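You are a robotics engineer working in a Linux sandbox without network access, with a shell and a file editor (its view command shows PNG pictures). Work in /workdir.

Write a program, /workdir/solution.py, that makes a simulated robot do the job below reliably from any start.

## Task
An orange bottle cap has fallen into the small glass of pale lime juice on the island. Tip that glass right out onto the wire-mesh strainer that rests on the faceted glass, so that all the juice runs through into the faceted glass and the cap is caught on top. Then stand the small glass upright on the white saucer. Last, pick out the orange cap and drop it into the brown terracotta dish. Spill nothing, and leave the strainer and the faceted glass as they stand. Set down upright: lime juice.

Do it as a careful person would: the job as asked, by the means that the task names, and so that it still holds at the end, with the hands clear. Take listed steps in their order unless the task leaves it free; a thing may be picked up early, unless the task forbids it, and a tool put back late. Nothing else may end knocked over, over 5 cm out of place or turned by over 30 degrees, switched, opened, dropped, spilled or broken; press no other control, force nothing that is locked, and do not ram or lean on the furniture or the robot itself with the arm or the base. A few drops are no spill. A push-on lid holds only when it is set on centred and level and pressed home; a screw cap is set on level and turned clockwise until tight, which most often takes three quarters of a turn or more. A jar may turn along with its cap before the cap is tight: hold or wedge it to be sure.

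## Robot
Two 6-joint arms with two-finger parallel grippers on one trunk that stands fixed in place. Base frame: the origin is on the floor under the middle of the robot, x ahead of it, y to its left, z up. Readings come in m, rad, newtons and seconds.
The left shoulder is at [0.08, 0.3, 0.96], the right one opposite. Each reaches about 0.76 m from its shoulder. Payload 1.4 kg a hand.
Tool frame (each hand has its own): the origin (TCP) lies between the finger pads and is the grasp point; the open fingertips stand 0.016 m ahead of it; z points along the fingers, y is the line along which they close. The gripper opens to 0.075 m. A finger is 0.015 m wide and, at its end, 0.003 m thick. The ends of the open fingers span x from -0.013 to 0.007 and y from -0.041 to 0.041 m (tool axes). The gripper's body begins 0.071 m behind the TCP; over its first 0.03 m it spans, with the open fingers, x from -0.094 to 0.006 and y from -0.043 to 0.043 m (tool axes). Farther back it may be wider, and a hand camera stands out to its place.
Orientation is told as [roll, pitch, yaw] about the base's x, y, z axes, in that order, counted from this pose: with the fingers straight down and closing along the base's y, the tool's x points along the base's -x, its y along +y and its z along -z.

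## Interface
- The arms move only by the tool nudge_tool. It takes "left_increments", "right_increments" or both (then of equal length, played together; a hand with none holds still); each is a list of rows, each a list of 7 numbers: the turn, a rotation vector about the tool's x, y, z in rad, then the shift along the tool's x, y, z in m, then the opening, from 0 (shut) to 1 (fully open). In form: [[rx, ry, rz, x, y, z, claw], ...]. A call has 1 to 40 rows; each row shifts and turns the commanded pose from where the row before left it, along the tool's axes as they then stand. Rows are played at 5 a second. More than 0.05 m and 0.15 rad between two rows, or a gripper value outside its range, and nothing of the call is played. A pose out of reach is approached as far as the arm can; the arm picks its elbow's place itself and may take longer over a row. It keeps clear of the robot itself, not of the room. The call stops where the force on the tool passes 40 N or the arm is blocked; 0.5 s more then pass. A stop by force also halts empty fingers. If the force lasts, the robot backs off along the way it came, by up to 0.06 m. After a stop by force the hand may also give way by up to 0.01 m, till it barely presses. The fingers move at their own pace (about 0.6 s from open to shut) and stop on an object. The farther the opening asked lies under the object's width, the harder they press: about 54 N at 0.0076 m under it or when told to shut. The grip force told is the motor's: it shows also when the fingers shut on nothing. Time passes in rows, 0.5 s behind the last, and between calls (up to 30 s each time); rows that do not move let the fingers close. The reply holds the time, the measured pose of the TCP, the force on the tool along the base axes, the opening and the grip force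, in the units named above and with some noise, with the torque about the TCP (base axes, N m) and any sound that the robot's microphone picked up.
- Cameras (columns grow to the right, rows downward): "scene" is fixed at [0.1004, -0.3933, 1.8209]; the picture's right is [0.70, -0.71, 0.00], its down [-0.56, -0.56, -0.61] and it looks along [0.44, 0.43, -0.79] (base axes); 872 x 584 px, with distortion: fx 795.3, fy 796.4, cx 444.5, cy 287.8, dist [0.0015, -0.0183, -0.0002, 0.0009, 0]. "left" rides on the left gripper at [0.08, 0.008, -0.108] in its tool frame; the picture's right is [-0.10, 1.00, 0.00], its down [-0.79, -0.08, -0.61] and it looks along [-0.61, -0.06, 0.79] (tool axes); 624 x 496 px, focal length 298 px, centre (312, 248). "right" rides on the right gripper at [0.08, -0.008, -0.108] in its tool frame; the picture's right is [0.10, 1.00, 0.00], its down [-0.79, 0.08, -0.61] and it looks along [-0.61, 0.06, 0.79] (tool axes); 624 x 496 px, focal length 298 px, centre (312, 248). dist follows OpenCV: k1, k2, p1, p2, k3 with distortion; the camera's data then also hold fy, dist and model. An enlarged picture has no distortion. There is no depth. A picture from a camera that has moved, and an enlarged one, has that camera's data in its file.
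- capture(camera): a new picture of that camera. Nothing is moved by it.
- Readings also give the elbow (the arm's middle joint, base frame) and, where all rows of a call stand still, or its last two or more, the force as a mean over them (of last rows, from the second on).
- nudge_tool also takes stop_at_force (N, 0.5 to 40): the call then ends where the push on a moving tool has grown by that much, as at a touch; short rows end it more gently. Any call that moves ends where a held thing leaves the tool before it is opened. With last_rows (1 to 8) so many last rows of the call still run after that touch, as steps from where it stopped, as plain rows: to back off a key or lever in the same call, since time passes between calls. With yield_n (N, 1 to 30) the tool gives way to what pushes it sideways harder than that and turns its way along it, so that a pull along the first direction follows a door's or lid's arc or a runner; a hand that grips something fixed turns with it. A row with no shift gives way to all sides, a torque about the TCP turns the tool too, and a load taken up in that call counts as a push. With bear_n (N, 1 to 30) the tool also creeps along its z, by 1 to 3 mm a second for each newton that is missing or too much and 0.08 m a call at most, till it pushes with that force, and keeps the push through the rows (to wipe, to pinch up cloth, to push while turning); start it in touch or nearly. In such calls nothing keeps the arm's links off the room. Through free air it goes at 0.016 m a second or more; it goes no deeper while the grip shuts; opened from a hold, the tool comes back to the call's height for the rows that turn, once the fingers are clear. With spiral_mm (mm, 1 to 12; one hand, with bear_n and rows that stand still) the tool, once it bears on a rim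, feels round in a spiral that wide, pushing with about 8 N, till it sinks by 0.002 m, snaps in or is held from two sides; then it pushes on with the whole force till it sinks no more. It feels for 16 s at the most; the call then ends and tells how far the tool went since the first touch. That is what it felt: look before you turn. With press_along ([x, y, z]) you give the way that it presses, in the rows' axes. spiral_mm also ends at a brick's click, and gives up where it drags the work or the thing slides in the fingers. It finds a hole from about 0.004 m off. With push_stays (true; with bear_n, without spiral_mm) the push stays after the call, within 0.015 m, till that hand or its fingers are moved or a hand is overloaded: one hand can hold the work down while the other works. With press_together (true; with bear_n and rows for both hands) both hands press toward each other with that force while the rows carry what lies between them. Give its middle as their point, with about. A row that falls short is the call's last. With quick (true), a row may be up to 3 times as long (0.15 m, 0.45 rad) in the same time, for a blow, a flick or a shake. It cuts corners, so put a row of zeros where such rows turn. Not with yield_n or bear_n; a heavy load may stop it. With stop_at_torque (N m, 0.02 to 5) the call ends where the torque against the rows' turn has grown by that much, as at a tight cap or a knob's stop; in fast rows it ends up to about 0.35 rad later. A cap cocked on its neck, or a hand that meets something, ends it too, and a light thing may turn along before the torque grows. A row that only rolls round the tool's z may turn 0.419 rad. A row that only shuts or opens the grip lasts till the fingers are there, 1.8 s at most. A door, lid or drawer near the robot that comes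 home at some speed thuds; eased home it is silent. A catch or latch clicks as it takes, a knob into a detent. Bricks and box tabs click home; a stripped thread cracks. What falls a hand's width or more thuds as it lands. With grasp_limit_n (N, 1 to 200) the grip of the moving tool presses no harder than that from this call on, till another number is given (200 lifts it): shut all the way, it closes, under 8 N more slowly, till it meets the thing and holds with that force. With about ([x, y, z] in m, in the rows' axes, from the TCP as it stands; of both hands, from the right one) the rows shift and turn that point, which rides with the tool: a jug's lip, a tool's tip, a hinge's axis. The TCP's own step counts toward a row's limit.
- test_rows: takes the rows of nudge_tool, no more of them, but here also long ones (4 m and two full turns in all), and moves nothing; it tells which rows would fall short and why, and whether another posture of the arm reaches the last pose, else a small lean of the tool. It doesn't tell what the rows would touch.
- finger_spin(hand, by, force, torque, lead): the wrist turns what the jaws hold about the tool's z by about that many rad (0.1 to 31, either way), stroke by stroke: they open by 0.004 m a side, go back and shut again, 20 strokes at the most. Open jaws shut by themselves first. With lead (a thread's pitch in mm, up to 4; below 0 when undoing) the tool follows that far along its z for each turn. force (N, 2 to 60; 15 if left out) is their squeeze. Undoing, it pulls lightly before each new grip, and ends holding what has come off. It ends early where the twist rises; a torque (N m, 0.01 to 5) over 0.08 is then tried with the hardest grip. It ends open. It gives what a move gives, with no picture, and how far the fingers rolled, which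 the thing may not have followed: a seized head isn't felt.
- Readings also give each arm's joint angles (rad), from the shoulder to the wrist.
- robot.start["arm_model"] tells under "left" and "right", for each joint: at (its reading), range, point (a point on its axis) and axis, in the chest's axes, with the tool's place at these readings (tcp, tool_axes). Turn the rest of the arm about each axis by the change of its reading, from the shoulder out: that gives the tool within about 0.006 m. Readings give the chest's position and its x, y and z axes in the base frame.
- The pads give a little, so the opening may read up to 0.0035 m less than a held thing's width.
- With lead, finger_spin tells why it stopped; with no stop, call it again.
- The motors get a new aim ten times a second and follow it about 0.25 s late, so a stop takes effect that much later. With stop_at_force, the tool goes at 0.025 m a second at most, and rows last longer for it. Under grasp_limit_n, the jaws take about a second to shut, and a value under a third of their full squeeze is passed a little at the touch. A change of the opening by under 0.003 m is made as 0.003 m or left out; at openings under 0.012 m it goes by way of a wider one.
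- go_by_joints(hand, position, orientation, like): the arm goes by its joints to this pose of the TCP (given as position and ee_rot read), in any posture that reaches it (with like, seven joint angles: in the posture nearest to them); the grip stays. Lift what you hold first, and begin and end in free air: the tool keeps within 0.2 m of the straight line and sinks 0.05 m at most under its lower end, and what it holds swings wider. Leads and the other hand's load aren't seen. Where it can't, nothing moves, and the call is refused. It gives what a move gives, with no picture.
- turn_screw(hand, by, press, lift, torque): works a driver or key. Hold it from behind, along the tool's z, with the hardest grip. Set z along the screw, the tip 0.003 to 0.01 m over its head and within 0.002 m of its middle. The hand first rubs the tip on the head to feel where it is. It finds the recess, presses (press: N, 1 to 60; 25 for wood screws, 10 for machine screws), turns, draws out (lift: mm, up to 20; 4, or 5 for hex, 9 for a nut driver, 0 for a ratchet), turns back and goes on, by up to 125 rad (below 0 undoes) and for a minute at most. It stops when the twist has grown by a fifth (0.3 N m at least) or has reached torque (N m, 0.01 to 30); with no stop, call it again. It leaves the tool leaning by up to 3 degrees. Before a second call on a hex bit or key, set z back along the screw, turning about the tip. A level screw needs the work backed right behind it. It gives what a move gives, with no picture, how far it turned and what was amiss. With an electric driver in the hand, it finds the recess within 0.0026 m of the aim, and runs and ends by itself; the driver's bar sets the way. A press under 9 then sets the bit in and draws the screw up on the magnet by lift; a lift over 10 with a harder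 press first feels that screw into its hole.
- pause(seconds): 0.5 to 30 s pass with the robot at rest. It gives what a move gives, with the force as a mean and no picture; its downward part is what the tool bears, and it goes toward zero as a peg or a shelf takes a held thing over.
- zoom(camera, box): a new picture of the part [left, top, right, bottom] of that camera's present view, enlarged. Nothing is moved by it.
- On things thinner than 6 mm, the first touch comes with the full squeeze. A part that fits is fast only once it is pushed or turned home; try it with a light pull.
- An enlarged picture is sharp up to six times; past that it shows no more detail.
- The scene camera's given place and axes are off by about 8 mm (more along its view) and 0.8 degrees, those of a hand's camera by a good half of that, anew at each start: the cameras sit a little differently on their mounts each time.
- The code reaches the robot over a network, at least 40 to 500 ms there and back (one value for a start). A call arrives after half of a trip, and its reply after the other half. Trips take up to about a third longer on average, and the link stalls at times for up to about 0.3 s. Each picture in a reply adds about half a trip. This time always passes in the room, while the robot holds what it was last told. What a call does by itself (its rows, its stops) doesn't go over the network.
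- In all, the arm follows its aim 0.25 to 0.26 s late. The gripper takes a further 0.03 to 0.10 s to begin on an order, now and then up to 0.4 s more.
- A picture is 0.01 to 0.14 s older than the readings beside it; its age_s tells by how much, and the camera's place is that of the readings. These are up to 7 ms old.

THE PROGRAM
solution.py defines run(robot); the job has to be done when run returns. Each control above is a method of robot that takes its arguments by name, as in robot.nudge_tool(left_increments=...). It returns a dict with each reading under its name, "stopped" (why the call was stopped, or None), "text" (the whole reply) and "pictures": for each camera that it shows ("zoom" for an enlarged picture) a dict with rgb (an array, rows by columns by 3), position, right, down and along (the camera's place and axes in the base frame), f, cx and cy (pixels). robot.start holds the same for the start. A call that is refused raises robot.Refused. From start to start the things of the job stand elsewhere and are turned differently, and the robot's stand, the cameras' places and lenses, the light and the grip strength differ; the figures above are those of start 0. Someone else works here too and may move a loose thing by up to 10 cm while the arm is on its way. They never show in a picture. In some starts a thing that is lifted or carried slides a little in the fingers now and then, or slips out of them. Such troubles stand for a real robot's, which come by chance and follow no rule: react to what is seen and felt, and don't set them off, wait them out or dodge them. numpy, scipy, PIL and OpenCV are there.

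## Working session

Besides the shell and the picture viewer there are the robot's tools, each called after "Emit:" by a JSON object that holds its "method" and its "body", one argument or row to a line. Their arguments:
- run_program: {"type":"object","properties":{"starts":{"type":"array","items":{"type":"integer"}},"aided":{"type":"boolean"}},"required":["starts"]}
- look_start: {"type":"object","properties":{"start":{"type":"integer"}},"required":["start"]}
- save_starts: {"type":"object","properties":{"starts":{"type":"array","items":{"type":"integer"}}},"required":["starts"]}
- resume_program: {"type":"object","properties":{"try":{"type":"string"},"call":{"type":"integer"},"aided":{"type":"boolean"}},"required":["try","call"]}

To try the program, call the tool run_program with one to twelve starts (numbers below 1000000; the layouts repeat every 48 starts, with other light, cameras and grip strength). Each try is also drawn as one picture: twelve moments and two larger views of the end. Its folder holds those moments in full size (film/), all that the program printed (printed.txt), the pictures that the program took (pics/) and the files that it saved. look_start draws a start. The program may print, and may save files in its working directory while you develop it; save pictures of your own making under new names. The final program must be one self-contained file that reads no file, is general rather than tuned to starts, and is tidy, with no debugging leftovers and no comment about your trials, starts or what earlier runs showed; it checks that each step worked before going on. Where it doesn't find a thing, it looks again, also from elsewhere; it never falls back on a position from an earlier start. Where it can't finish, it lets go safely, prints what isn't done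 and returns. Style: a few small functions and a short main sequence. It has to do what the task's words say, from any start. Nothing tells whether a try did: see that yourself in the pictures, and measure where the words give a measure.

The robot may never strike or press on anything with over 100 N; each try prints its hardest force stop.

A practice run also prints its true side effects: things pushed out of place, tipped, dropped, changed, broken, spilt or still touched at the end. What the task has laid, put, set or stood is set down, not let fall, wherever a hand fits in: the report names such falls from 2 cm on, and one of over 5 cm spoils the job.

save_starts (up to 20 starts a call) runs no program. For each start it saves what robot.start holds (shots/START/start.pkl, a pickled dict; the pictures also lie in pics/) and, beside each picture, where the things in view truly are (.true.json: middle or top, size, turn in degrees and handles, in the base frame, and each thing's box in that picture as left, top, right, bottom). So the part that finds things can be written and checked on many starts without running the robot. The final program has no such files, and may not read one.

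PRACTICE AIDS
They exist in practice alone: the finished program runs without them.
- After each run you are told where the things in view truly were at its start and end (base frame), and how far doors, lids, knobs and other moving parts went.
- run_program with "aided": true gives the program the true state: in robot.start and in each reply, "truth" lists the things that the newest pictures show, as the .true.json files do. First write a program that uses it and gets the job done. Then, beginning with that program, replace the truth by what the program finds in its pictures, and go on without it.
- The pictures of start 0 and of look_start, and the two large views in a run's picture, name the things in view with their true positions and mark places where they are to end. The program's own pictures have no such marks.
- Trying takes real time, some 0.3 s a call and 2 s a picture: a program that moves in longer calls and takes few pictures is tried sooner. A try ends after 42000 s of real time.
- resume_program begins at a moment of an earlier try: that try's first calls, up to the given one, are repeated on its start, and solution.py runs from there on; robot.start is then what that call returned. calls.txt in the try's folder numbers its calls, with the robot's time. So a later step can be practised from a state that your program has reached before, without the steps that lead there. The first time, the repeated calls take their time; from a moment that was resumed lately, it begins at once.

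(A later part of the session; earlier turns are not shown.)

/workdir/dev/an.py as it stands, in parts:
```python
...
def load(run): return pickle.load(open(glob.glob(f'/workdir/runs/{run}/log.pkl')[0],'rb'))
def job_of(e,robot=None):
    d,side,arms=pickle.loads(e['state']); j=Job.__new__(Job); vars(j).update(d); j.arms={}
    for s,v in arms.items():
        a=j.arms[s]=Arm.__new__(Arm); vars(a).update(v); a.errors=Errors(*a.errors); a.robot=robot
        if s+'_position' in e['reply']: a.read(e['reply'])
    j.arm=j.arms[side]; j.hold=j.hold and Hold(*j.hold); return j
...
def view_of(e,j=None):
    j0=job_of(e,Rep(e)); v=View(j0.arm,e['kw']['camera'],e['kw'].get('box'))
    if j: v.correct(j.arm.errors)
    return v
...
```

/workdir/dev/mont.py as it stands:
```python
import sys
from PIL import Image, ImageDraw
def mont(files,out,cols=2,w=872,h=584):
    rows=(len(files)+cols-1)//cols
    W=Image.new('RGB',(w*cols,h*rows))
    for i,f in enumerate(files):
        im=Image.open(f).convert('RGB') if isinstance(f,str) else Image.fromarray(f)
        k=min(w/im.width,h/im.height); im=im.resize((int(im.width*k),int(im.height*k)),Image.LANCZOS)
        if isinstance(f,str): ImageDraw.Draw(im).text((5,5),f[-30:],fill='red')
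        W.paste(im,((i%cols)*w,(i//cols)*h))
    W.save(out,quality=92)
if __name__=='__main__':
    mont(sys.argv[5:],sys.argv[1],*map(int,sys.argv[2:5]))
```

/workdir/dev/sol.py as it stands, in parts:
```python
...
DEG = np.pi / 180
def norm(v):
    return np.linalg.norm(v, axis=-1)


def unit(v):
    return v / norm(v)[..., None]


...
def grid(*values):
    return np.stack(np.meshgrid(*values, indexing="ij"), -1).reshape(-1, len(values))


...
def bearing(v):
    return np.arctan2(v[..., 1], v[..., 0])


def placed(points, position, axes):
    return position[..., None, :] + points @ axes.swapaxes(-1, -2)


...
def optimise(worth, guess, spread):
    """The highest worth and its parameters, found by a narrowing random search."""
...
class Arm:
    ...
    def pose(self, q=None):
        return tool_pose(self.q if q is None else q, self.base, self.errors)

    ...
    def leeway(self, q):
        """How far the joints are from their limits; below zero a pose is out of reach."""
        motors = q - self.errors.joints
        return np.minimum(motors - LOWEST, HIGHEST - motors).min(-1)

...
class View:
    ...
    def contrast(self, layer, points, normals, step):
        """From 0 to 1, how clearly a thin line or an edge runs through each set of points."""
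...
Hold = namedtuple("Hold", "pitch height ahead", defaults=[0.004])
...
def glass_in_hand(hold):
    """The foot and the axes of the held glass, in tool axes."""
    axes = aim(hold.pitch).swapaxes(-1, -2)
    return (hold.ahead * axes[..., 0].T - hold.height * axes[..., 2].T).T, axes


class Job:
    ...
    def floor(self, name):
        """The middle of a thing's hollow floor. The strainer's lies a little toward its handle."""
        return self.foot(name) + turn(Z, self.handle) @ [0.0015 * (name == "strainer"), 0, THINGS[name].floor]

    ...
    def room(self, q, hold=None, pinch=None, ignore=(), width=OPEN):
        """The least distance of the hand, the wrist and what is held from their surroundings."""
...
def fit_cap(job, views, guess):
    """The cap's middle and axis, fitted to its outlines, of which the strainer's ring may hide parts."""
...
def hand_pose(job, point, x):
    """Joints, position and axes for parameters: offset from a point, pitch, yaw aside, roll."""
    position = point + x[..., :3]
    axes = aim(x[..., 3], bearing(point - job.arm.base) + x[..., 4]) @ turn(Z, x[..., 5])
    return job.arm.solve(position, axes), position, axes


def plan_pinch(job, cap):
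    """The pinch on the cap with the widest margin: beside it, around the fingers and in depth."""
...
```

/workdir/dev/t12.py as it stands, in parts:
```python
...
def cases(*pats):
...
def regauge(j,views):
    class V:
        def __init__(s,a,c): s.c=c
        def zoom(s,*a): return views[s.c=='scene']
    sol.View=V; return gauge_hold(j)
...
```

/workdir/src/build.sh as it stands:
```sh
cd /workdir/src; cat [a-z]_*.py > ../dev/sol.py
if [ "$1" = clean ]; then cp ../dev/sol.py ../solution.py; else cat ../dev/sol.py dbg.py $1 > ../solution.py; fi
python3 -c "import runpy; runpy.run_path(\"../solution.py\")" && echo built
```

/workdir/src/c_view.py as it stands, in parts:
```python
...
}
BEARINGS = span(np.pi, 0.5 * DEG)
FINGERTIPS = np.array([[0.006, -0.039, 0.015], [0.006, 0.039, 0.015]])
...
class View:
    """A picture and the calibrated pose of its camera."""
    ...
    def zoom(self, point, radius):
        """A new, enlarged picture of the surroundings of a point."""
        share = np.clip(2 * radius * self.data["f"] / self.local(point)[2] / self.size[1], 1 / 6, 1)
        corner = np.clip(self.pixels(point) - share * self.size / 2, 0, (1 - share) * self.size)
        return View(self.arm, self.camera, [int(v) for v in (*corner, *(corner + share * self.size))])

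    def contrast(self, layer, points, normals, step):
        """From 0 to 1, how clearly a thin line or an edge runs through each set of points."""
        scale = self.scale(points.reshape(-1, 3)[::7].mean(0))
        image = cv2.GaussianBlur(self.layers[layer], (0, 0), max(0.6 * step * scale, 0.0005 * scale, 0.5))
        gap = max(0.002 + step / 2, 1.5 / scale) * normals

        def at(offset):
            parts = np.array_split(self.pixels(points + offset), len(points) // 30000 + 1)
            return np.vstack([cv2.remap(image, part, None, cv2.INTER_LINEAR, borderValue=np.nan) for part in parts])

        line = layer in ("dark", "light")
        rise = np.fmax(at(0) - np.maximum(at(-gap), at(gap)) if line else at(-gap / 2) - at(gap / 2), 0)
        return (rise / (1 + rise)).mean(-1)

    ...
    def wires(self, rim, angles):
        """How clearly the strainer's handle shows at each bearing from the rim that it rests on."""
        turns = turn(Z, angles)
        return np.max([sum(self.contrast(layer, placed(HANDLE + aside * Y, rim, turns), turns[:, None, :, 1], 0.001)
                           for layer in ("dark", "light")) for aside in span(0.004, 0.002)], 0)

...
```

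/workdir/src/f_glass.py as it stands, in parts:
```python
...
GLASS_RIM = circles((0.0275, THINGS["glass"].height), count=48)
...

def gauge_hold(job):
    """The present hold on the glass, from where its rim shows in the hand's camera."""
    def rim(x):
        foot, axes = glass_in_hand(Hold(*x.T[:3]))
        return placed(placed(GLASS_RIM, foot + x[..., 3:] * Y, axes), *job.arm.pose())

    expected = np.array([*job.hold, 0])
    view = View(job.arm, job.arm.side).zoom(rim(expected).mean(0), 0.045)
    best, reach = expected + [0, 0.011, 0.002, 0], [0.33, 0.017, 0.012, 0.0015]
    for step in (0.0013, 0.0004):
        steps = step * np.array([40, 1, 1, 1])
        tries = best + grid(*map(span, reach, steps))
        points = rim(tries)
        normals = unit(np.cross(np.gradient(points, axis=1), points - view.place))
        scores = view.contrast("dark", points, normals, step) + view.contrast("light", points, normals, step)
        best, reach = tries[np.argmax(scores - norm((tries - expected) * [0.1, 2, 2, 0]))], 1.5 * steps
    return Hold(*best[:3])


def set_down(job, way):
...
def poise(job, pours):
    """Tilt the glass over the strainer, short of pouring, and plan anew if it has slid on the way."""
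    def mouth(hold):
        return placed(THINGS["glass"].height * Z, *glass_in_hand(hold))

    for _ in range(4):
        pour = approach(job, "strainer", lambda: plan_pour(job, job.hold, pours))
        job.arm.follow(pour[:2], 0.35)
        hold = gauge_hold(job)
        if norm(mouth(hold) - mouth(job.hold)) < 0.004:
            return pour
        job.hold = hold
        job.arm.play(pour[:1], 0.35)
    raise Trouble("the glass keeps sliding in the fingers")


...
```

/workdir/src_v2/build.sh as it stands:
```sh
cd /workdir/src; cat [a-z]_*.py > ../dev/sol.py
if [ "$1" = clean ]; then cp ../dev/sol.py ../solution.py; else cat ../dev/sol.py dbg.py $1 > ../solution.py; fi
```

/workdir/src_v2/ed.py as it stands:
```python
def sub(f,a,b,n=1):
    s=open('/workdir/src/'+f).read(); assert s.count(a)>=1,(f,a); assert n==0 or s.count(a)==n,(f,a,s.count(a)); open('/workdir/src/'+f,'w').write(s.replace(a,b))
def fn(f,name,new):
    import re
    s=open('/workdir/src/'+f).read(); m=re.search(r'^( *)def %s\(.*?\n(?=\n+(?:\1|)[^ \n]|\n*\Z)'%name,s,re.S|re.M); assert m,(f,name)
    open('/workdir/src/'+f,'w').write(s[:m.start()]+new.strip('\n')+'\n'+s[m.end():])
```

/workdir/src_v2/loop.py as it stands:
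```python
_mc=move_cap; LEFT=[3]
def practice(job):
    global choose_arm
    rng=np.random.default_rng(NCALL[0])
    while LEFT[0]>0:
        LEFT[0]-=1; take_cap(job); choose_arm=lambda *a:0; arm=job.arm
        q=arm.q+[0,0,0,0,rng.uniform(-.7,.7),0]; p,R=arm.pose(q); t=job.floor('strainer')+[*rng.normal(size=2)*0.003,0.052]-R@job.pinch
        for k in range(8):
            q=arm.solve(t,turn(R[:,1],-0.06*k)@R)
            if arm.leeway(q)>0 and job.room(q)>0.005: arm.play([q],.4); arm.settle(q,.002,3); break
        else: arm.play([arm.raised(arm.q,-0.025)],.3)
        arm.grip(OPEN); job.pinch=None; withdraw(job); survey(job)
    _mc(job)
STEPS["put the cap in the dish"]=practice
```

```bash
cd /workdir/src && cat g_cap.py z_main.py dbg.py
```

```text
# ------------------------------------------------------------------ the cap

CAP_RADIUS, CAP_LENGTH, CAP_FORCE = 0.0155, 0.0235, 10
CAP_LEAST = 0.012  # fingers that shut further than this do not hold the cap
CAP_RIMS = circles((CAP_RADIUS, -CAP_LENGTH / 2), (CAP_RADIUS, CAP_LENGTH / 2), count=24)
Cap = namedtuple("Cap", "middle axis")
Pinch = namedtuple("Pinch", "margin q width held")


def cap_near(view, point):
    """Roughly where a close-up of a point shows the cap, or None."""
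    if view.shows(point):
        view = view.zoom(point, 0.06)
        if (patch := view.orange_patch(point, 0.04)) is not None:
            return view.level(view.ray(patch.mean(0)), point[2])
    return None


def spot_cap(job, first):
    """Roughly where the cap lies: in the thing named, in the strainer or the dish, or on the island."""
    likely = [job.floor(name) + CAP_RADIUS * Z for name in dict.fromkeys([first, "strainer", "dish"])]
    low = job.foot("strainer") + CAP_RADIUS * Z
    for view in look_around(job, likely[:1]):
        patch = view.orange_patch(low, 0.55)
        stray = [] if patch is None else [view.level(view.ray(patch.mean(0)), low[2])]
        for point in likely + [point for point in stray if norm(point - list(BASES.values())).min() < 0.72]:
            if (place := cap_near(view, point)) is not None:
                return place
    raise Trouble("the cap is nowhere to be seen")


def cap_outline(view, guess, window):
    """The corners of the cap's orange outside, and of its dark inside as seen through a round window."""
    patch = view.orange_patch(guess, 0.035)
    if patch is None:
        return None
    blue = cv2.GaussianBlur(view.data["rgb"][..., 2], (0, 0), 0.0004 * view.scale(guess))
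    inside = cv2.fillConvexPoly(0 * blue, view.pixels(window + circles((0.029, 0))).astype(np.int32), 1)
    mask = cv2.fillConvexPoly(inside * (blue < 0.55 * np.percentile(blue[inside > 0], 70)), patch, 1)
    brush = cv2.getStructuringElement(cv2.MORPH_ELLIPSE, (2 * int(0.002 * view.scale(guess)) + 1,) * 2)
    parts = cv2.connectedComponents(cv2.fillConvexPoly(cv2.morphologyEx(mask, cv2.MORPH_OPEN, brush), patch, 1))[1]
    return cv2.convexHull(np.argwhere(parts.T == parts.T[tuple(patch[0])]))[:, 0]


def fit_cap(job, views, guess):
    """The cap's middle and axis, fitted to its outlines, of which the strainer's ring may hide parts."""
    ring, sides = job.floor("strainer") + RING_HEIGHT * Z, circles((1, 0), count=32)[:, :2].T
    caught = guess[2] > job.table + 0.05
    outlines = []
    for view in views:
        if (patch := cap_outline(view, guess, ring if caught else guess)) is not None:
            crossings = np.array([view.level(view.ray(pixel), ring[2]) for pixel in patch[(patch @ sides).argmax(0)]])
            outlines.append((view, (patch @ sides).max(0), caught & (norm(crossings - ring) > 0.0275)))
    if not outlines:
        raise Trouble("the cap is not in plain view")

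    def worth(x):
        rims = placed(CAP_RIMS, x[:, :3], aim(x[:, 3], x[:, 4]))
        cost = abs(rims[..., 2].min(1) - (job.floor("strainer")[2] if caught else job.table)) / 0.005
        for view, seen, hidden in outlines:
            gaps = ((view.pixels(rims) @ sides).max(1) - seen) / view.scale(guess)
            cost += (np.log1p(abs(gaps) / 0.0005) * np.where(gaps < 0, 2, ~hidden)).mean(1)
        return -cost - np.minimum(abs(np.sin(2 * x[:, 3])) / 2, 0.15)

    fits = [optimise(worth, [*guess, pitch, yaw], [0.003, 0.003, 0.002, 0.1, 0.6 + pitch])
            for pitch, yaw in [(0, 0), (0, 1.6), (0.7, 0), (0.7, 3.1), (1.57, 0)]]
    x = max(fits, key=lambda fit: fit[0])[1]
    return Cap(x[:3], aim(*x[3:])[:, 2])


def measure_cap(job):
    """Look at the cap with the scene camera, and with the hand's from either side."""
    withdraw(job)
    guess = spot_cap(job, "strainer")
    views = [View(job.arm, "scene").zoom(guess, 0.06)]
    for side in (1, -1):
        travel(job, viewpoint(job, [guess], (0, 0.4, 1.1, 0.7, 0.4 * side, -1.6 * side), 0.4))
        views.append(View(job.arm, job.arm.side).zoom(guess, 0.06))
    return fit_cap(job, views, guess)


def hand_pose(job, point, x):
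    """Joints, position and axes for parameters: offset from a point, pitch, yaw aside, roll."""
    position = point + x[..., :3]
    axes = aim(x[..., 3], bearing(point - job.arm.base) + x[..., 4]) @ turn(Z, x[..., 5])
    return job.arm.solve(position, axes), position, axes


def plan_pinch(job, cap):
    """The pinch on the cap with the widest margin: beside it, around the fingers and in depth."""
    def judge(x):
        q, position, axes = hand_pose(job, cap.middle, x)
        held = np.einsum("...i,...ij->...j", cap.middle - position, axes)
        skew, beside = np.arccos(abs(axes[..., 1] @ cap.axis)), np.clip(x[..., 6], 0.003, 0.008)
        half = CAP_LENGTH / 2 * np.cos(skew) + CAP_RADIUS * np.sin(skew) + abs(held[..., 1]) + beside
        short = beyond(np.maximum(held[..., 0] - 0.006, held @ [-0.78, 0, 0.62] - 0.014), held[..., 2] - 0.015)
        bite = np.interp(skew / DEG, [0, 25, 50], [0.009, 0.007, 0.004]) - short
        tips = placed(np.multiply.outer(half, [Y, -Y]) + 0.015 * Z, position, axes)
        margin = np.min([beside, 0.045 - 2 * half, bite, held[..., 2], job.room(q, width=2 * half) + 0.0015,
                         job.distance(tips - 0.007 * Z).min(-1) - 0.001], 0)
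        leeway = job.arm.leeway(q)
        unsteady = 0.015 * np.maximum(0.2 - leeway, 0) + 0.1 * np.maximum(-leeway, 0)
        askew = 0.003 * np.sin(2 * skew) + 0.02 * axes[..., 2, 1]**2
        return Pinch(margin - unsteady - askew, q, 2 * half, held * [1, 0, 1])

    spread = [0.006, 0.006, 0.006, 0.4, 0.5, 0.8, 0.002]
    return judge(optimise(lambda x: judge(x).margin, [0, 0, 0.012, 0.8, 0, 0, 0.004], spread)[1])


def plan_release(job, floor, held):
    """Postures above and low over a floor, for letting go of the cap within 2 cm of its middle."""
    def worth(x):
        q, position, axes = hand_pose(job, floor, x)
        offset = position + axes @ held - floor
        faults = [0.006 - job.room(q, pinch=held, width=0.042), -0.1 * job.arm.leeway(q),
                  norm(offset[:, :2]) - 0.02, 0.05 * (abs(axes[:, 2, 1]) - 0.6)]
        return -offset[:, 2] - 0.5 * norm(offset[:, :2]) - 0.02 * axes[:, 2, 1]**2 - 20 * np.maximum(faults, 0).sum(0)

    value, x = optimise(worth, [0, 0, 0.05, 0.6, 0, 0], [0.015, 0.015, 0.015, 0.4, 0.3, 0.5])
    q = hand_pose(job, floor, x)[0]
    return [job.arm.raised(q, 0.07), q] if value > -0.06 else None


def take_cap(job):
    def worth():
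        pinch = plan_pinch(job, cap)
        return min(pinch.margin, 0.004) - 0.02 * (plan_release(job, job.floor("dish"), pinch.held) is None)

    arm, cap = job.arm, measure_cap(job)
    choose_arm(job, worth, 0.0007)
    if job.arm is not arm:
        arm, cap = job.arm, measure_cap(job)
    pinch = plan_pinch(job, cap)
    if pinch.margin < -0.008:
        raise Trouble("the cap is out of reach")
    above, hover = arm.raised(pinch.q, 0.065), arm.raised(pinch.q, 0.025)
    travel(job, above)
    arm.grip(pinch.width)
    arm.follow([above, hover], 0.4)
    arm.settle(hover, 0.001)
    arm.lower(hover, arm.raised(pinch.q, -0.001 * min(job.misses, 3)))
    arm.grip(0, CAP_FORCE)
    if arm.width > CAP_LEAST:
        arm.play([hover], 0.2)
    if not CAP_LEAST < arm.width < 0.04:
        job.misses += 1
        raise Trouble("the fingers missed the cap")
    job.pinch, job.pickup = pinch.held, [above, arm.raised(pinch.q, 0.005)]
    arm.play([above], 0.3)


def release_cap(job, way):
    arm = job.arm
    if arm.width < CAP_LEAST:
        raise Trouble("the cap is no longer in the fingers")
    arm.follow(way, 0.4)
    arm.settle(way[1], 0.003, 2)
    arm.grip(max(arm.width + 0.008, 0.042))
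    job.pinch = None
    arm.play(way[:1], 0.4)
    arm.grip(OPEN)
    withdraw(job)


def move_cap(job):
    if job.pinch is None:
        take_cap(job)
    release_cap(job, approach(job, "dish", lambda: plan_release(job, job.floor("dish"), job.pinch)))
    locate(job, "dish")
    if norm(spot_cap(job, "dish") - job.floor("dish")) > 0.04:
        raise Trouble("the cap is not in the dish")


# ------------------------------------------------------------------ the job

STEPS = {"strain the juice": strain_juice, "stand the glass on the saucer": stand_on_saucer,
         "put the cap in the dish": move_cap}


def recover(job):
    """After trouble: see whether the hand still holds its load, and get clear."""
    arm = job.arm
    arm.read(arm.robot.pause(seconds=1))
    if job.hold and abs(arm.width - GLASS_WIDTH) > 0.008:
        job.spots["glass"], job.hold = arm.pose()[0] * [1, 1, 0], None
    if arm.width < CAP_LEAST:
        job.pinch = None
    if not job.hold and job.pinch is None:
        arm.grip(min(arm.width + 0.012, OPEN))
        arm.play([arm.raised(arm.q, 0.07)], 0.4)
        arm.grip(OPEN)
    withdraw(job)


def attempt(job, step, tries=8):
    for count in range(tries):
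        try:
            if count:
                recover(job)
            if not job.calibrated or count == tries // 2 and job.arm.opening:
                calibrate(job)
            survey(job)
            step(job)
            return True
        except Trouble as trouble:
            print(f"Trouble: {trouble}.")
    return False


def let_go(job):
    """Put whatever is still held back where it was taken from, and draw the hand clear."""
    recover(job)
    if job.hold:
        set_down(job, job.pickup)
    if job.pinch is not None:
        travel(job, job.pickup[0])
        release_cap(job, job.pickup)


def run(robot):
    job, left = Job(robot), list(STEPS)
    try:
        for arm in job.arms.values():
            arm.play([np.r_[arm.q[0], arm.rest[1:]], arm.rest])
        while left and attempt(job, STEPS[left[0]]):
            left.pop(0)
        if left:
            let_go(job)
    except Trouble as trouble:
        print(f"Trouble: {trouble}.")
    if left:
        print("Not done: " + "; ".join(left) + ".")


# ======== dev only
import pickle, traceback, time, sys
np.set_printoptions(precision=1, suppress=True, linewidth=200)
LOG=[]; TR={}; JOB=[]; OUT=open('dbg.txt','w'); NCALL=[0,0.0]
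def P(*a): print('[%d %.0fs]'%tuple(NCALL),*a,file=OUT,flush=True)
def plain(o): return {a:tuple(b) if isinstance(b,tuple) else b for a,b in vars(o).items() if a not in('arm','arms','scene','robot')}
class Proxy:
    def __init__(s,r): s._r=r; TR.update({x['name']:x for x in r.start.get('truth') or []})
    def __getattr__(s,n):
        f=getattr(s._r,n)
        if n in('start','Refused'): return f
        def g(**k):
            r=f(**k); NCALL[0]+=1; NCALL[1]=r.get('t',NCALL[1]); T={x['name']:x for x in r.get('truth') or []}; TR.update(T)
            j=JOB[0]; st=[fr.name for fr in traceback.extract_stack() if fr.name not in('w','g','run','<module>','send','__init__')][-4:]
            extra=[l for l in r['text'].split('\n') if not l.startswith(('left','right','chest','t:')) and 'so far' not in l and 'stopped in' not in l]
            if n=='nudge_tool' and (r['stopped'] or extra): P('REPLY',r['stopped'],extra,st)
            LOG.append(dict(n=NCALL[0],call=n,kw=k,t=NCALL[1],truth=T,stack=st,reply={a:b for a,b in r.items() if a not in('truth','text')},
              state=pickle.dumps((plain(j),j.arm.side,{k_:plain(m) for k_,m in j.arms.items()}))))
            return r
        return g
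_init=Job.__init__
def init(s,r): JOB.append(s); _init(s,r)
Job.__init__=init
def wrap(name,show=lambda r,*a,**k:r):
    f=globals()[name]
    def w(*a,**k):
        t=time.process_time()
        try: r=f(*a,**k)
        except Trouble as e: P(name,'TROUBLE',e); raise
        try: P(name,*[x for x in a if isinstance(x,str)],show(r,*a,**k))
        except Exception as e: P(name,'dbg',repr(e))
        return r
    globals()[name]=w
def capinfo(c,j):
    o='at %s axis %d el %d'%((c.middle-j.foot('strainer'))*1e3,bearing(c.axis)/DEG%180,np.arcsin(abs(c.axis[2]))/DEG)
    if 'bottle cap' in TR: t=TR['bottle cap']; o+=' true %s axis %d tilt %d'%((np.array(t['centre'])-TR['faceted glass']['centre']+0.045*Z)*1e3,(t['yaw']+90)%180,t['tilt'])
    return o
def pininfo(p,j,c):
    R=j.arm.pose(p.q)[1]; return '%s margin %.1f w %.1f held %s pitch %d tilt %d skew %d'%(j.arm.side,p.margin*1e3,p.width*1e3,p.held*1e3,np.arcsin(-R[2,2])/DEG,np.arcsin(R[2,1])/DEG,np.arccos(abs(R[:,1]@c.axis))/DEG)
def holdinfo(h,j):
    f,A=glass_in_hand(h); p,R=j.arm.pose(); g=TR.get('lime juice glass'); o='%d %.0f %.0f (was %d %.0f) fit %s %d'%(h.pitch/DEG,h.height*1e3,h.ahead*1e3,j.hold.pitch/DEG,j.hold.height*1e3,((f+0.036*A[:,2])*1e3).round()[[0,2]],np.arccos(R[2]@A[:,2])/DEG)
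    if g: o+=' true %s %d'%(((np.array(g['centre'])-TR['faceted glass']['centre']+0.045*Z+j.foot('strainer')-p)@R*1e3).round()[[0,2]],g['tilt'])
    return o
for n_,s_ in dict(gauge_hold=holdinfo,still_there=None,take_glass=lambda r,j,*a,**k:(round(j.hold.pitch/DEG),j.arm.width),set_down=None,put_aside=None,strain_juice=None,stand_on_saucer=None,pour_rank=None,recover=None,
  take_cap=lambda r,j:j.arm.width,release_cap=None,measure_cap=lambda r,j,*a:capinfo(r,j),plan_pinch=pininfo,spot_cap=lambda r,j,*a:(r-j.foot('strainer'))*1e3,
  search=lambda r,*a:bool(r),adjust=lambda r,j,s,*a:(len(s),float(abs(r).max().round(1)),float(r.std().round(2))),
  calibrate=lambda r,j:(j.arm.side,str(np.concatenate(j.arm.errors)*1000),'%.4f edge %.3f %d hdl %d'%(j.table,j.spots['glass']@j.edge[1]-j.edge[0],bearing(j.edge[1])/DEG,j.handle/DEG))).items():
    if n_ in globals(): wrap(n_,*([s_] if s_ else []))
for k_,f_ in STEPS.items(): STEPS[k_]=globals()[f_.__name__]
_run=run
def run(robot):
    try: _run(Proxy(robot))
    except Exception: P('CRASH',' '.join(traceback.format_exc().split())[-330:]); print('CRASH',traceback.format_exc().strip().split('\n')[-1])
    pickle.dump(LOG,open('log.pkl','wb'))
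```

```bash
cd /workdir/dev && cat t12.py an.py rp.sh; ls /workdir; ls /workdir/runs 2>/dev/null | tail -30; grep -n "def gauge_hold" -A22 ../src_v2/f_glass.py
```

```text
from an import *
from mont import mont
import sol,os
def cases(*pats):
  for pat in pats:
    for r in sorted(glob.glob('../runs/'+pat+'*')):
        L=load(r[8:]); TR={}; zs=[]
        for e in L:
            TR.update(e['truth'])
            if e['call']=='zoom' and 'gauge_hold' in e['stack']: zs.append(e)
            if len(zs)==2:
                j=job_of(e); g=TR['lime juice glass']
                yield r[17:]+':%d'%e['n'],j,[view_of(z,j) for z in zs],np.array(g['centre'])-TR['faceted glass']['centre']+0.045*Z+j.foot('strainer'),g['tilt']; zs=[]
def regauge(j,views):
    class V:
        def __init__(s,a,c): s.c=c
        def zoom(s,*a): return views[s.c=='scene']
    sol.View=V; return gauge_hold(j)
if __name__=='__main__':
    out=[]
    for name,j,views,tr,tilt in cases('025','026'):
        h=regauge(j,views); f,A=glass_in_hand(h); p,R=j.arm.pose()
        if name in sys.argv[1:]:
            for v in views:
                im=v.data['rgb'].copy(); P=placed(placed(circles((0.0275,0.0715),count=24),f,A),p,R)
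                for q in v.pixels(P): cv2.circle(im,tuple(q.round().astype(int)),3,(0,0,255),-1)
                for q in v.pixels(P+tr-p-R@(f+0.036*A[:,2])): cv2.circle(im,tuple(q.round().astype(int)),3,(0,255,0),-1)
                cv2.putText(im,name,(5,30),0,1,(255,0,0),2); out.append(im)
    mont(out,'/tmp/m.jpg',4,440,330)
import sys,pickle,glob
from sol import *
np.set_printoptions(precision=1, suppress=True, linewidth=200)
def load(run): return pickle.load(open(glob.glob(f'/workdir/runs/{run}/log.pkl')[0],'rb'))
def job_of(e,robot=None):
    d,side,arms=pickle.loads(e['state']); j=Job.__new__(Job); vars(j).update(d); j.arms={}
    for s,v in arms.items():
        a=j.arms[s]=Arm.__new__(Arm); vars(a).update(v); a.errors=Errors(*a.errors); a.robot=robot
        if s+'_position' in e['reply']: a.read(e['reply'])
    j.arm=j.arms[side]; j.hold=j.hold and Hold(*j.hold); return j
class Rep:
    def __init__(s,e): s.e=e
    def capture(s,**k): return s.e['reply']
    zoom=capture
def view_of(e,j=None):
    j0=job_of(e,Rep(e)); v=View(j0.arm,e['kw']['camera'],e['kw'].get('box'))
    if j: v.correct(j.arm.errors)
    return v
def trace(run,a=0,b=9999):
    L=load(run); TR={}
    for i,e in enumerate(L):
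        TR.update(e['truth']); j=job_of(e)
        if not a<=e['n']<=b or e['call'] in('capture','zoom') or 'strainer' not in j.spots or 'faceted glass' not in TR: continue
        if i+1<len(L): j.arm.slack=job_of(L[i+1]).arm.slack
        F=np.array(TR['faceted glass']['centre'])-0.045*Z; p,R=j.arm.pose(); T=e['truth']; o='%d %.0fs %s w%.1f'%(e['n'],e['t'],'/'.join(x[:6] for x in e['stack'][-2:]),j.arm.width*1e3)
        if 'lime juice glass' in T:
            g=T['lime juice glass']; o+=' G %s tilt %d'%(((g['centre']-F)*1e3).round().astype(int),g['tilt'])
            if j.hold:
                f,A=glass_in_hand(j.hold); c=p+R@(f+0.036*A[:,2])-j.foot('strainer')
                o+=' err %s %d'%(((g['centre']-F-c)*1e3).round().astype(int),g['tilt']-round(np.arccos(R[2]@A[:,2])/DEG))
        if 'bottle cap' in T: o+=' cap %s %d'%(((T['bottle cap']['centre']-F)*1e3).round().astype(int),T['bottle cap']['tilt'])
        print(o)
if __name__=='__main__': trace(sys.argv[1],*map(int,sys.argv[2:]))
cd /workdir/dev; R=${1:-$(ls ../runs | tail -1 | cut -c1-3)}
python3 rep.py $R REPLY "take_glass (" "calibrate (" | grep -v "stand_on\|strain_j" | sed 's/measure_cap at/cap/; s/plan_pinch //; s/gauge_hold/gauge/; s/  */ /g' | cut -c1-135
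dev
pics
runs
shots
solution.py
src
src_v1
src_v2
start0
021_start1
021_start12
021_start20
021_start28
021_start29
021_start36
021_start39
021_start44
022_start44
023_start28
025_start12
025_start24
025_start28
025_start36
025_start43
025_start44
025_start46
025_start9
026_start51
026_start52
026_start54
026_start56
026_start61
026_start64
026_start65
026_start67
026_start69
026_start70
026_start73
026_start94
```

```bash
cd /workdir/dev && cat > t13.py <<'E'
from t12 import *
import time
C=list(cases('025','026'))
def gauge2(job,view,top=12,prior=(0.1,2,2,0),c0=0.001,lat=0.0015):
    def rim(x):
        foot, axes = glass_in_hand(Hold(*x.T[:3]))
        return placed(placed(GLASS_RIM, foot + x[..., 3:] * Y, axes), *job.arm.pose())
    def worth(tries,step):
        points = rim(tries)
        normals = unit(np.cross(np.gradient(points, axis=1), points - view.place))
        scores = view.contrast("dark", points, normals, step) + view.contrast("light", points, normals, step)
        return scores - norm((tries - expected) * prior)
    expected = np.array([*job.hold, 0])
    best, reach = np.array([expected + [0, 0.011, 0.002, 0]]), [0.33, 0.017, 0.012, lat]
    for step in (c0, 0.0004):
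        steps = step * np.array([35, 1, 1, 1])
        tries = (best[:,None] + grid(*map(span, reach, steps))).reshape(-1,4)
        w=worth(tries,step)
        best, reach = tries[np.argsort(-w)[:top]], 1.0 * steps
    return Hold(*best[0,:3]),w.max(),best[0,3]
for name,j,views,tr,tilt in C:
    p,R=j.arm.pose(); o=name.ljust(8)+' was %d %.0f |'%(j.hold.pitch/DEG,j.hold.height*1e3)
    def show(h):
        f,A=glass_in_hand(h); return ' %2d %3.0f %3.0f e %s %3d'%(h.pitch/DEG,h.height*1e3,h.ahead*1e3,str((((f+0.036*A[:,2])-(tr-p)@R)*1e3).round().astype(int)[[0,2]]).ljust(9),np.arccos(R[2]@A[:,2])/DEG-tilt)
    o+=show(regauge(j,views))+' |'
    t=time.time(); h,w,l=gauge2(j,views[0],top=20,lat=0); o+=show(h)+' %.2f %.1f %.1fs'%(w,l*1e3,time.time()-t)
    print(o)
E
python3 t13.py
```

```text
12:54    was 10 33 |  7  29  -1 e [-7  0]     0 |  7  29  -1 e [-7  0]     0 0.36 0.0 0.4s
12:63    was 8 29 |  8  29  -0 e [-6  1]     0 |  8  28   0 e [-6  1]     0 0.29 0.0 0.4s
24:57    was 5 33 |  4  32   4 e [-2  2]     0 |  2  30   4 e [-3  3]     0 0.23 -0.8 0.3s
28:59    was 5 33 |  0  25   5 e [-6  2]     1 |  0  26   5 e [-5  2]     1 0.31 0.4 0.3s
36:48    was 10 33 |  9  28   3 e [-5  2]     1 |  8  26   4 e [-7  3]     1 0.41 0.4 0.4s
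36:57    was 11 31 | 11  30   2 e [-2  2]    -1 | 11  31   1 e [-1  1]    -1 0.42 0.4 0.3s
43:68    was 5 33 |  3  31   0 e [-4  0]     0 |  5  36  -3 e [ 1 -3]     0 0.21 0.0 0.3s
43:78    was 3 33 |  4  34  -1 e [-1 -2]     0 |  4  33  -1 e [-2 -1]     0 0.24 0.4 0.3s
44:52    was 10 33 | 12  36   3 e [1 1]       0 | 12  35   3 e [0 1]       0 0.37 0.8 0.4s
9:76     was 10 33 | 12  33   7 e [-5  2]     0 | 11  32   8 e [-6  2]     0 0.39 -0.4 0.4s
9:85     was 13 37 | 11  33   6 e [-4  1]     1 | 12  35   5 e [-2  1]     0 0.35 -0.4 0.4s
52:51    was 10 33 | 11  38   6 e [-2  1]    -1 | 12  39   5 e [-2  1]    -1 0.26 0.8 0.4s
52:61    was 12 38 | 12  38   7 e [-2  2]    -1 | 11  38   7 e [-2  2]     0 0.29 0.8 0.4s
52:70    was 14 45 | 15  45  -2 e [ 7 -5]    -4 | 15  45  -2 e [ 6 -5]    -4 0.24 0.4 0.4s
54:62    was 10 33 | 10  32   5 e [-4  1]     0 |  7  28   7 e [-7  2]     1 0.33 0.8 0.4s
56:50    was 10 33 |  9  27   6 e [-5  3]     0 |  9  27   6 e [-5  2]     0 0.41 0.8 0.4s
61:52    was 10 33 |  9  30   4 e [-4  3]     0 |  8  29   4 e [-4  3]     0 0.26 0.4 0.4s
64:94    was 10 33 |  9  31   9 e [-5  3]     0 |  8  31   9 e [-5  3]     0 0.34 0.0 0.4s
64:114   was 9 32 |  9  32  10 e [-5  4]     0 |  8  31  10 e [-6  4]     0 0.31 0.0 0.3s
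65:54    was 10 33 | 13  38   2 e [-1 -1]     0 | 12  36   4 e [-4  1]     0 0.52 0.8 0.4s
65:63    was 13 37 | 11  36   5 e [-5  0]     0 | 12  36   4 e [-5  0]     0 0.45 0.8 0.3s
67:54    was 10 33 |  7  30   5 e [-5  0]     0 |  9  32   5 e [-3  0]     0 0.28 -0.8 0.4s
69:57    was 10 33 |  8  34   3 e [-3  0]     0 |  8  34   4 e [-3  0]     0 0.44 0.4 0.4s
70:63    was 5 33 |  2  28   4 e [-5  2]     1 |  2  29   4 e [-5  2]     1 0.32 0.0 0.4s
70:81    was 2 28 |  1  27   4 e [-7  2]     2 |  3  31   3 e [-3  1]     1 0.32 -0.4 0.3s
73:51    was 10 33 | 10  32   2 e [-3 -1]     0 |  9  32   2 e [-3 -1]     0 0.45 0.0 0.3s
94:53    was 10 33 |  8  30   2 e [-4  1]     0 |  9  30   2 e [-4  1]     0 0.30 0.0 0.3s
```

```bash
cd /workdir/src && cat [a-z]_*.py | diff - ../dev/sol.py; cat ed.py; cat loop.py; cd ../dev; sh rp.sh 026 | grep -v " margin " | grep -A28 "start61" | head -50
```

```text
def sub(f,a,b,n=1):
    s=open('/workdir/src/'+f).read(); assert s.count(a)>=1,(f,a); assert n==0 or s.count(a)==n,(f,a,s.count(a)); open('/workdir/src/'+f,'w').write(s.replace(a,b))
def fn(f,name,new):
    import re
    s=open('/workdir/src/'+f).read(); m=re.search(r'^( *)def %s\(.*?\n(?=\n+(?:\1|)[^ \n]|\n*\Z)'%name,s,re.S|re.M); assert m,(f,name)
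    open('/workdir/src/'+f,'w').write(s[:m.start()]+new.strip('\n')+'\n'+s[m.end():])
_mc=move_cap; LEFT=[2]
def practice(job):
    global choose_arm
    rng=np.random.default_rng(NCALL[0])
    while LEFT[0]>0:
        LEFT[0]-=1; take_cap(job); choose_arm=lambda *a:0; arm=job.arm
        q=arm.q+[0,0,0,0,rng.uniform(-.7,.7),0]; p,R=arm.pose(q); t=job.floor('strainer')+[*rng.normal(size=2)*0.003,0.052]-R@job.pinch
        for k in range(8):
            q=arm.solve(t,turn(R[:,1],-0.06*k)@R)
            if arm.leeway(q)>0 and job.room(q)>0.005: arm.play([q],.4); arm.settle(q,.002,3); break
        else: arm.play([arm.raised(arm.q,-0.025)],.3)
        arm.grip(OPEN); job.pinch=None; withdraw(job); survey(job)
    _mc(job)
STEPS["put the cap in the dish"]=practice
== 026_start61
[52] gauge 10 33 2 (was 10 33) fit [-3. 1.] 39 true [-3. 0.] 40
[124] cap [ 2.3 5.1 78.5] axis 129 el 7 true [ 2. 5. 78.] axis 127 tilt 90
[170] cap [ 1.1 6.2 77.3] axis 130 el 1 true [ 2. 5. 78.] axis 127 tilt 90
[185] take_cap TROUBLE the fingers missed the cap
[207] cap [ 2.3 6.1 78.8] axis 131 el 10 true [ 3. 4. 77.] axis 128 tilt 90
[255] cap [ 2.9 4.7 75.9] axis 127 el 0 true [ 3. 4. 77.] axis 128 tilt 90
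[269] take_cap 0.0231
== 026_start64
[55] take_glass TROUBLE the fingers slid up the glass
[81] still_there strainer False
[94] gauge 9 32 8 (was 10 33) fit [-5. 7.] 40 true [-1. 5.] 40
[100] still_there strainer False
[114] gauge 8 31 10 (was 9 32) fit [-7. 9.] 39 true [-1. 5.] 39
[183] cap [-3.7 4. 73.2] axis 45 el 89 true [-4. 2. 73.] axis 151 tilt 180
[192] take_cap 0.0312
== 026_start65
[54] gauge 13 37 3 (was 10 33) fit [1. 3.] 36 true [3. 3.] 37
[63] gauge 13 38 3 (was 13 37) fit [1. 4.] 39 true [4. 4.] 40
[127] cap [ -5. -11.8 79. ] axis 167 el 1 true [ -5. -10. 77.] axis 168 tilt 90
[136] take_cap 0.023
== 026_start67
[54] gauge 5 34 2 (was 10 33) fit [-2. 1.] 42 true [-1. 4.] 40
[123] cap [-6. 7.3 77.2] axis 128 el 1 true [-6. 6. 77.] axis 129 tilt 90
[144] CRASH EAR, borderValue=np.nan) ~~~~~~~~~^^^^^^^^^^^^^^^^^^^^^^^^^^^^^^^^^^^^^^^^^^^^^^^^^^^^^^^^^^^^^^^^^^^^^^^^^^^^^^^^^ cv2.err
== 026_start69
[57] gauge 8 35 2 (was 10 33) fit [-2. 2.] 40 true [0. 3.] 40
[124] cap [-6.3 2.6 77.6] axis 168 el 2 true [-6. 3. 77.] axis 165 tilt 90
[137] take_cap 0.023
```

```bash
cd /workdir/src && python3 - <<'E'
from ed import *
fn('f_glass.py','gauge_hold','''
def gauge_hold(job):
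    """The present hold on the glass, from where its rim shows in the hand's camera."""
    def rim(x):
        foot, axes = glass_in_hand(Hold(*x.T[:3]))
        return placed(placed(GLASS_RIM, foot + x[..., 3:] * Y, axes), *job.arm.pose())

    expected = np.array([*job.hold, 0])
    view = View(job.arm, job.arm.side).zoom(rim(expected).mean(0), 0.045)
    best, reach = expected + [[0, 0.011, 0.002, 0]], [0.33, 0.017, 0.012, 0]
    for step in (0.001, 0.0004):
        steps = step * np.array([35, 1, 1, 1])
        tries = np.concatenate(best[:, None] + grid(*map(span, reach, steps)))
        points = rim(tries)
        normals = unit(np.cross(np.gradient(points, axis=1), points - view.place))
        scores = sum(view.contrast(layer, points, normals, step) for layer in LINE_LAYERS)
        best, reach = tries[np.argsort(norm((tries - expected) * [0.1, 2, 2, 0]) - scores)[:20]], steps
    return Hold(*best[0, :3])
''')
sub('c_view.py','BEARINGS = span','LINE_LAYERS = "dark", "light"\nBEARINGS = span')
sub('c_view.py','line = layer in ("dark", "light")','line = layer in LINE_LAYERS')
sub('c_view.py','for layer in ("dark", "light"))','for layer in LINE_LAYERS)')
sub('f_glass.py','mouth(job.hold)) < 0.004','mouth(job.hold)) < 0.005')
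E
sh build.sh; cd ../dev; grep -n "calibrate (" ../runs/026_start61/dbg.txt ../runs/026_start*/dbg.txt | sed 's/\[.*\]//' | sort -u; cat > t14.py <<'E'
from an import *
for r in sorted(glob.glob('../runs/02[56]*')):
    L=load(r[8:]); last=None
    for e in L:
        j=job_of(e); k=(round(j.edge[0],3),round(bearing(j.edge[1])/DEG),j.arm.side,round(j.handle/DEG))
        if k!=last and j.calibrated: print(r[8:],e['n'],k,round(j.table,4)); last=k
E
python3 t14.py | sed 's/np.float64//g'
```

```text
built
../runs/026_start52/dbg.txt:13:', '0.9199 edge 0.091 -1 hdl 20')
../runs/026_start54/dbg.txt:13:', '0.9189 edge 0.090 1 hdl -24')
../runs/026_start56/dbg.txt:13:', '0.9183 edge 0.089 0 hdl 111')
../runs/026_start61/dbg.txt:13:', '0.9144 edge 0.091 2 hdl 113')
../runs/026_start61/dbg.txt:48:', '0.9170 edge 0.245 2 hdl 113')
../runs/026_start61/dbg.txt:70:', '0.9045 edge 0.247 2 hdl 112')
../runs/026_start64/dbg.txt:13:', '0.9138 edge 0.089 7 hdl -152')
../runs/026_start65/dbg.txt:13:', '0.9212 edge 0.092 1 hdl -71')
../runs/026_start67/dbg.txt:13:', '0.9262 edge 0.090 2 hdl 160')
../runs/026_start69/dbg.txt:13:', '0.9258 edge 0.089 0 hdl 167')
../runs/026_start70/dbg.txt:13:', '0.9110 edge 0.091 -4 hdl 104')
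../runs/026_start70/dbg.txt:52:', '0.9079 edge 0.270 -4 hdl 104')
../runs/026_start73/dbg.txt:13:', '0.9214 edge 0.090 -5 hdl 153')
../runs/026_start94/dbg.txt:13:', '0.9162 edge 0.092 4 hdl 15')
../runs/026_start94/dbg.txt:48:', '0.9143 edge 0.233 4 hdl 15')
025_start12 33 ((0.337), -6, 'right', 134) 0.9132
025_start12 138 ((0.337), -6, 'left', 134) 0.9132
025_start12 166 ((0.361), -6, 'left', 136) 0.911
025_start24 29 ((0.451), 1, 'right', -136) 0.9203
025_start28 28 ((0.472), 2, 'right', 148) 0.9225
025_start28 136 ((0.472), 2, 'left', 148) 0.9225
025_start28 162 ((0.475), 4, 'left', 148) 0.9217
025_start36 27 ((0.367), -6, 'right', 160) 0.9306
025_start43 30 ((0.454), 1, 'right', -84) 0.9151
025_start44 29 ((0.46), -38, 'right', -44) 0.9139
025_start46 28 ((0.514), 4, 'right', 16) 0.9132
025_start9 28 ((0.454), 0, 'right', 37) 0.918
025_start9 156 ((0.454), 0, 'left', 37) 0.918
025_start9 182 ((0.448), 0, 'left', 34) 0.9153
026_start52 28 ((0.376), -1, 'right', 20) 0.9199
026_start54 28 ((0.451), 1, 'right', -24) 0.9189
026_start56 28 ((0.445), 1, 'right', 112) 0.9183
026_start61 29 ((0.463), 2, 'right', 113) 0.9144
026_start61 127 ((0.463), 2, 'left', 113) 0.9144
026_start61 155 ((0.457), 2, 'left', 113) 0.917
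026_start61 210 ((0.457), 2, 'right', 113) 0.917
026_start61 239 ((0.463), 2, 'right', 112) 0.9045
026_start64 30 ((0.346), 7, 'right', -152) 0.9138
026_start65 31 ((0.439), 1, 'right', -72) 0.9212
026_start67 27 ((0.424), 2, 'right', 160) 0.9262
026_start67 127 ((0.424), 2, 'left', 160) 0.9262
026_start69 31 ((0.424), 1, 'right', 167) 0.9258
026_start70 28 ((0.463), -4, 'right', 104) 0.911
026_start70 150 ((0.463), -4, 'left', 104) 0.911
026_start70 174 ((0.466), -4, 'left', 104) 0.9079
026_start73 27 ((0.439), -6, 'right', 154) 0.9214
026_start94 30 ((0.514), 4, 'right', 16) 0.9162
026_start94 122 ((0.514), 4, 'left', 16) 0.9162
026_start94 148 ((0.52), 4, 'left', 16) 0.9143
```

```bash
cd /workdir/dev; cat > t15.py <<'E'
from an import *
import sol
def pr(job, floor, held):
    def worth(x):
        q, position, axes = hand_pose(job, floor, x)
        offset = position + axes @ held - floor
        faults = [0.006 - job.room(q, pinch=held, width=0.042), -0.1 * job.arm.leeway(q),
                  norm(offset[:, :2]) - 0.02, 0.05 * (abs(axes[:, 2, 1]) - 0.6)]
        worth.i=(offset[0]*1e3,np.array(faults)[:,0]*1e3)
        return -offset[:, 2] - 0.5 * norm(offset[:, :2]) - 0.02 * axes[:, 2, 1]**2 - 20 * np.maximum(faults, 0).sum(0)
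    value, x = optimise(worth, [0, 0, 0.05, 0.6, 0, 0], [0.015, 0.015, 0.015, 0.4, 0.3, 0.5]); worth(x[None])
    return round(value,3),*worth.i,round(x[3]/DEG)
for r in sorted(glob.glob('../runs/026*')):
    L=load(r[8:]); es=[e for e in L if e['call']=='zoom' and e['stack'][-2]=='measure_cap'][:3]
    if len(es)<3: continue
    j=job_of(es[-1]); vs=[view_of(e,j) for e in es]; cap=fit_cap(j,vs,j.floor('strainer')+0.0155*Z)
    for j.arm in j.arms.values():
        p=plan_pinch(j,cap); print(r[17:],j.arm.side,'%.1f'%(p.margin*1e3),'d %.3f'%norm(j.floor('dish')-j.arm.base),*pr(j,j.floor('dish'),p.held))
E
python3 t15.py
```

```text
52 left 4.5 d 0.404 -0.025 [ 0. -0. 25.] [ -0.  -57.3 -20.  -28.1] 63
52 right 4.2 d 0.595 -0.025 [ 0. -0. 25.] [ -0.  -40.2 -20.  -29.5] 38
54 left 2.0 d 0.609 -0.025 [-0.  -0.1 25. ] [ -0.  -36.7 -19.9 -29.7] 44
54 right 5.0 d 0.739 -0.042 [-0.6 -0.2 39.7] [ -0.   -0.7 -19.3 -12.6] 21
56 left 2.1 d 0.557 -0.025 [-0.  0. 25.] [ -0.  -48.8 -20.  -29.9] 53
56 right 3.0 d 0.772 -0.06 [-9.9 -8.7 47. ] [-0.  -0.1 -6.8 -1.7] 14
61 left 0.7 d 0.647 -0.025 [ 0.  0. 25.] [ -0.  -32.  -20.  -29.3] 38
61 right 4.4 d 0.769 -0.063 [-14.7  -2.1  50.4] [-0.  -0.3 -5.1 -5. ] 15
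64 left 2.1 d 0.497 -0.025 [ 0. -0. 25.] [ -0.   -8.6 -20.  -29.4] 71
64 right 2.6 d 0.647 -0.025 [ 0.   0.1 25. ] [ -0.  -33.3 -19.9 -29.9] 37
65 left -0.9 d 0.455 -0.025 [ 0.  0. 25.] [ -0.  -41.3 -20.  -29.1] 66
65 right 3.6 d 0.706 -0.025 [-0. -0. 25.] [ -0.   -7.5 -20.  -29.5] 28
67 left 3.2 d 0.575 -0.025 [ 0.  0. 25.] [ -0.  -58.9 -20.  -29.4] 32
67 right 1.6 d 0.742 -0.047 [-4.4 -3.1 40.2] [ -0.   -0.1 -14.7  -8.3] 19
69 left 0.3 d 0.595 -0.025 [ 0.  0. 25.] [ -0.  -65.7 -20.  -29.1] 35
69 right 4.0 d 0.717 -0.033 [-6.3 -7.7 27.8] [ -0.   -0.2 -10.1 -28. ] 27
70 left 2.4 d 0.557 -0.025 [-0.  0. 25.] [ -0.  -49.9 -20.  -29.9] 54
70 right 2.6 d 0.796 -0.065 [-15.7  -7.6  49.8] [-0.1 -0.1 -2.5 -1.8] 4
73 left 2.6 d 0.578 -0.025 [-0. -0. 25.] [ -0.  -46.7 -20.  -28.9] 49
73 right 5.5 d 0.736 -0.045 [-4.5 -1.8 41. ] [ -0.   -0.1 -15.1 -17.3] 23
94 left 2.1 d 0.592 -0.025 [ 0.1 -0.1 25. ] [ -0.  -67.4 -19.9 -29.2] 41
94 right 3.5 d 0.862 -0.461 [   0.     9.1 -108.6] [-14.3  28.2 -10.9 -24.9] 79
```

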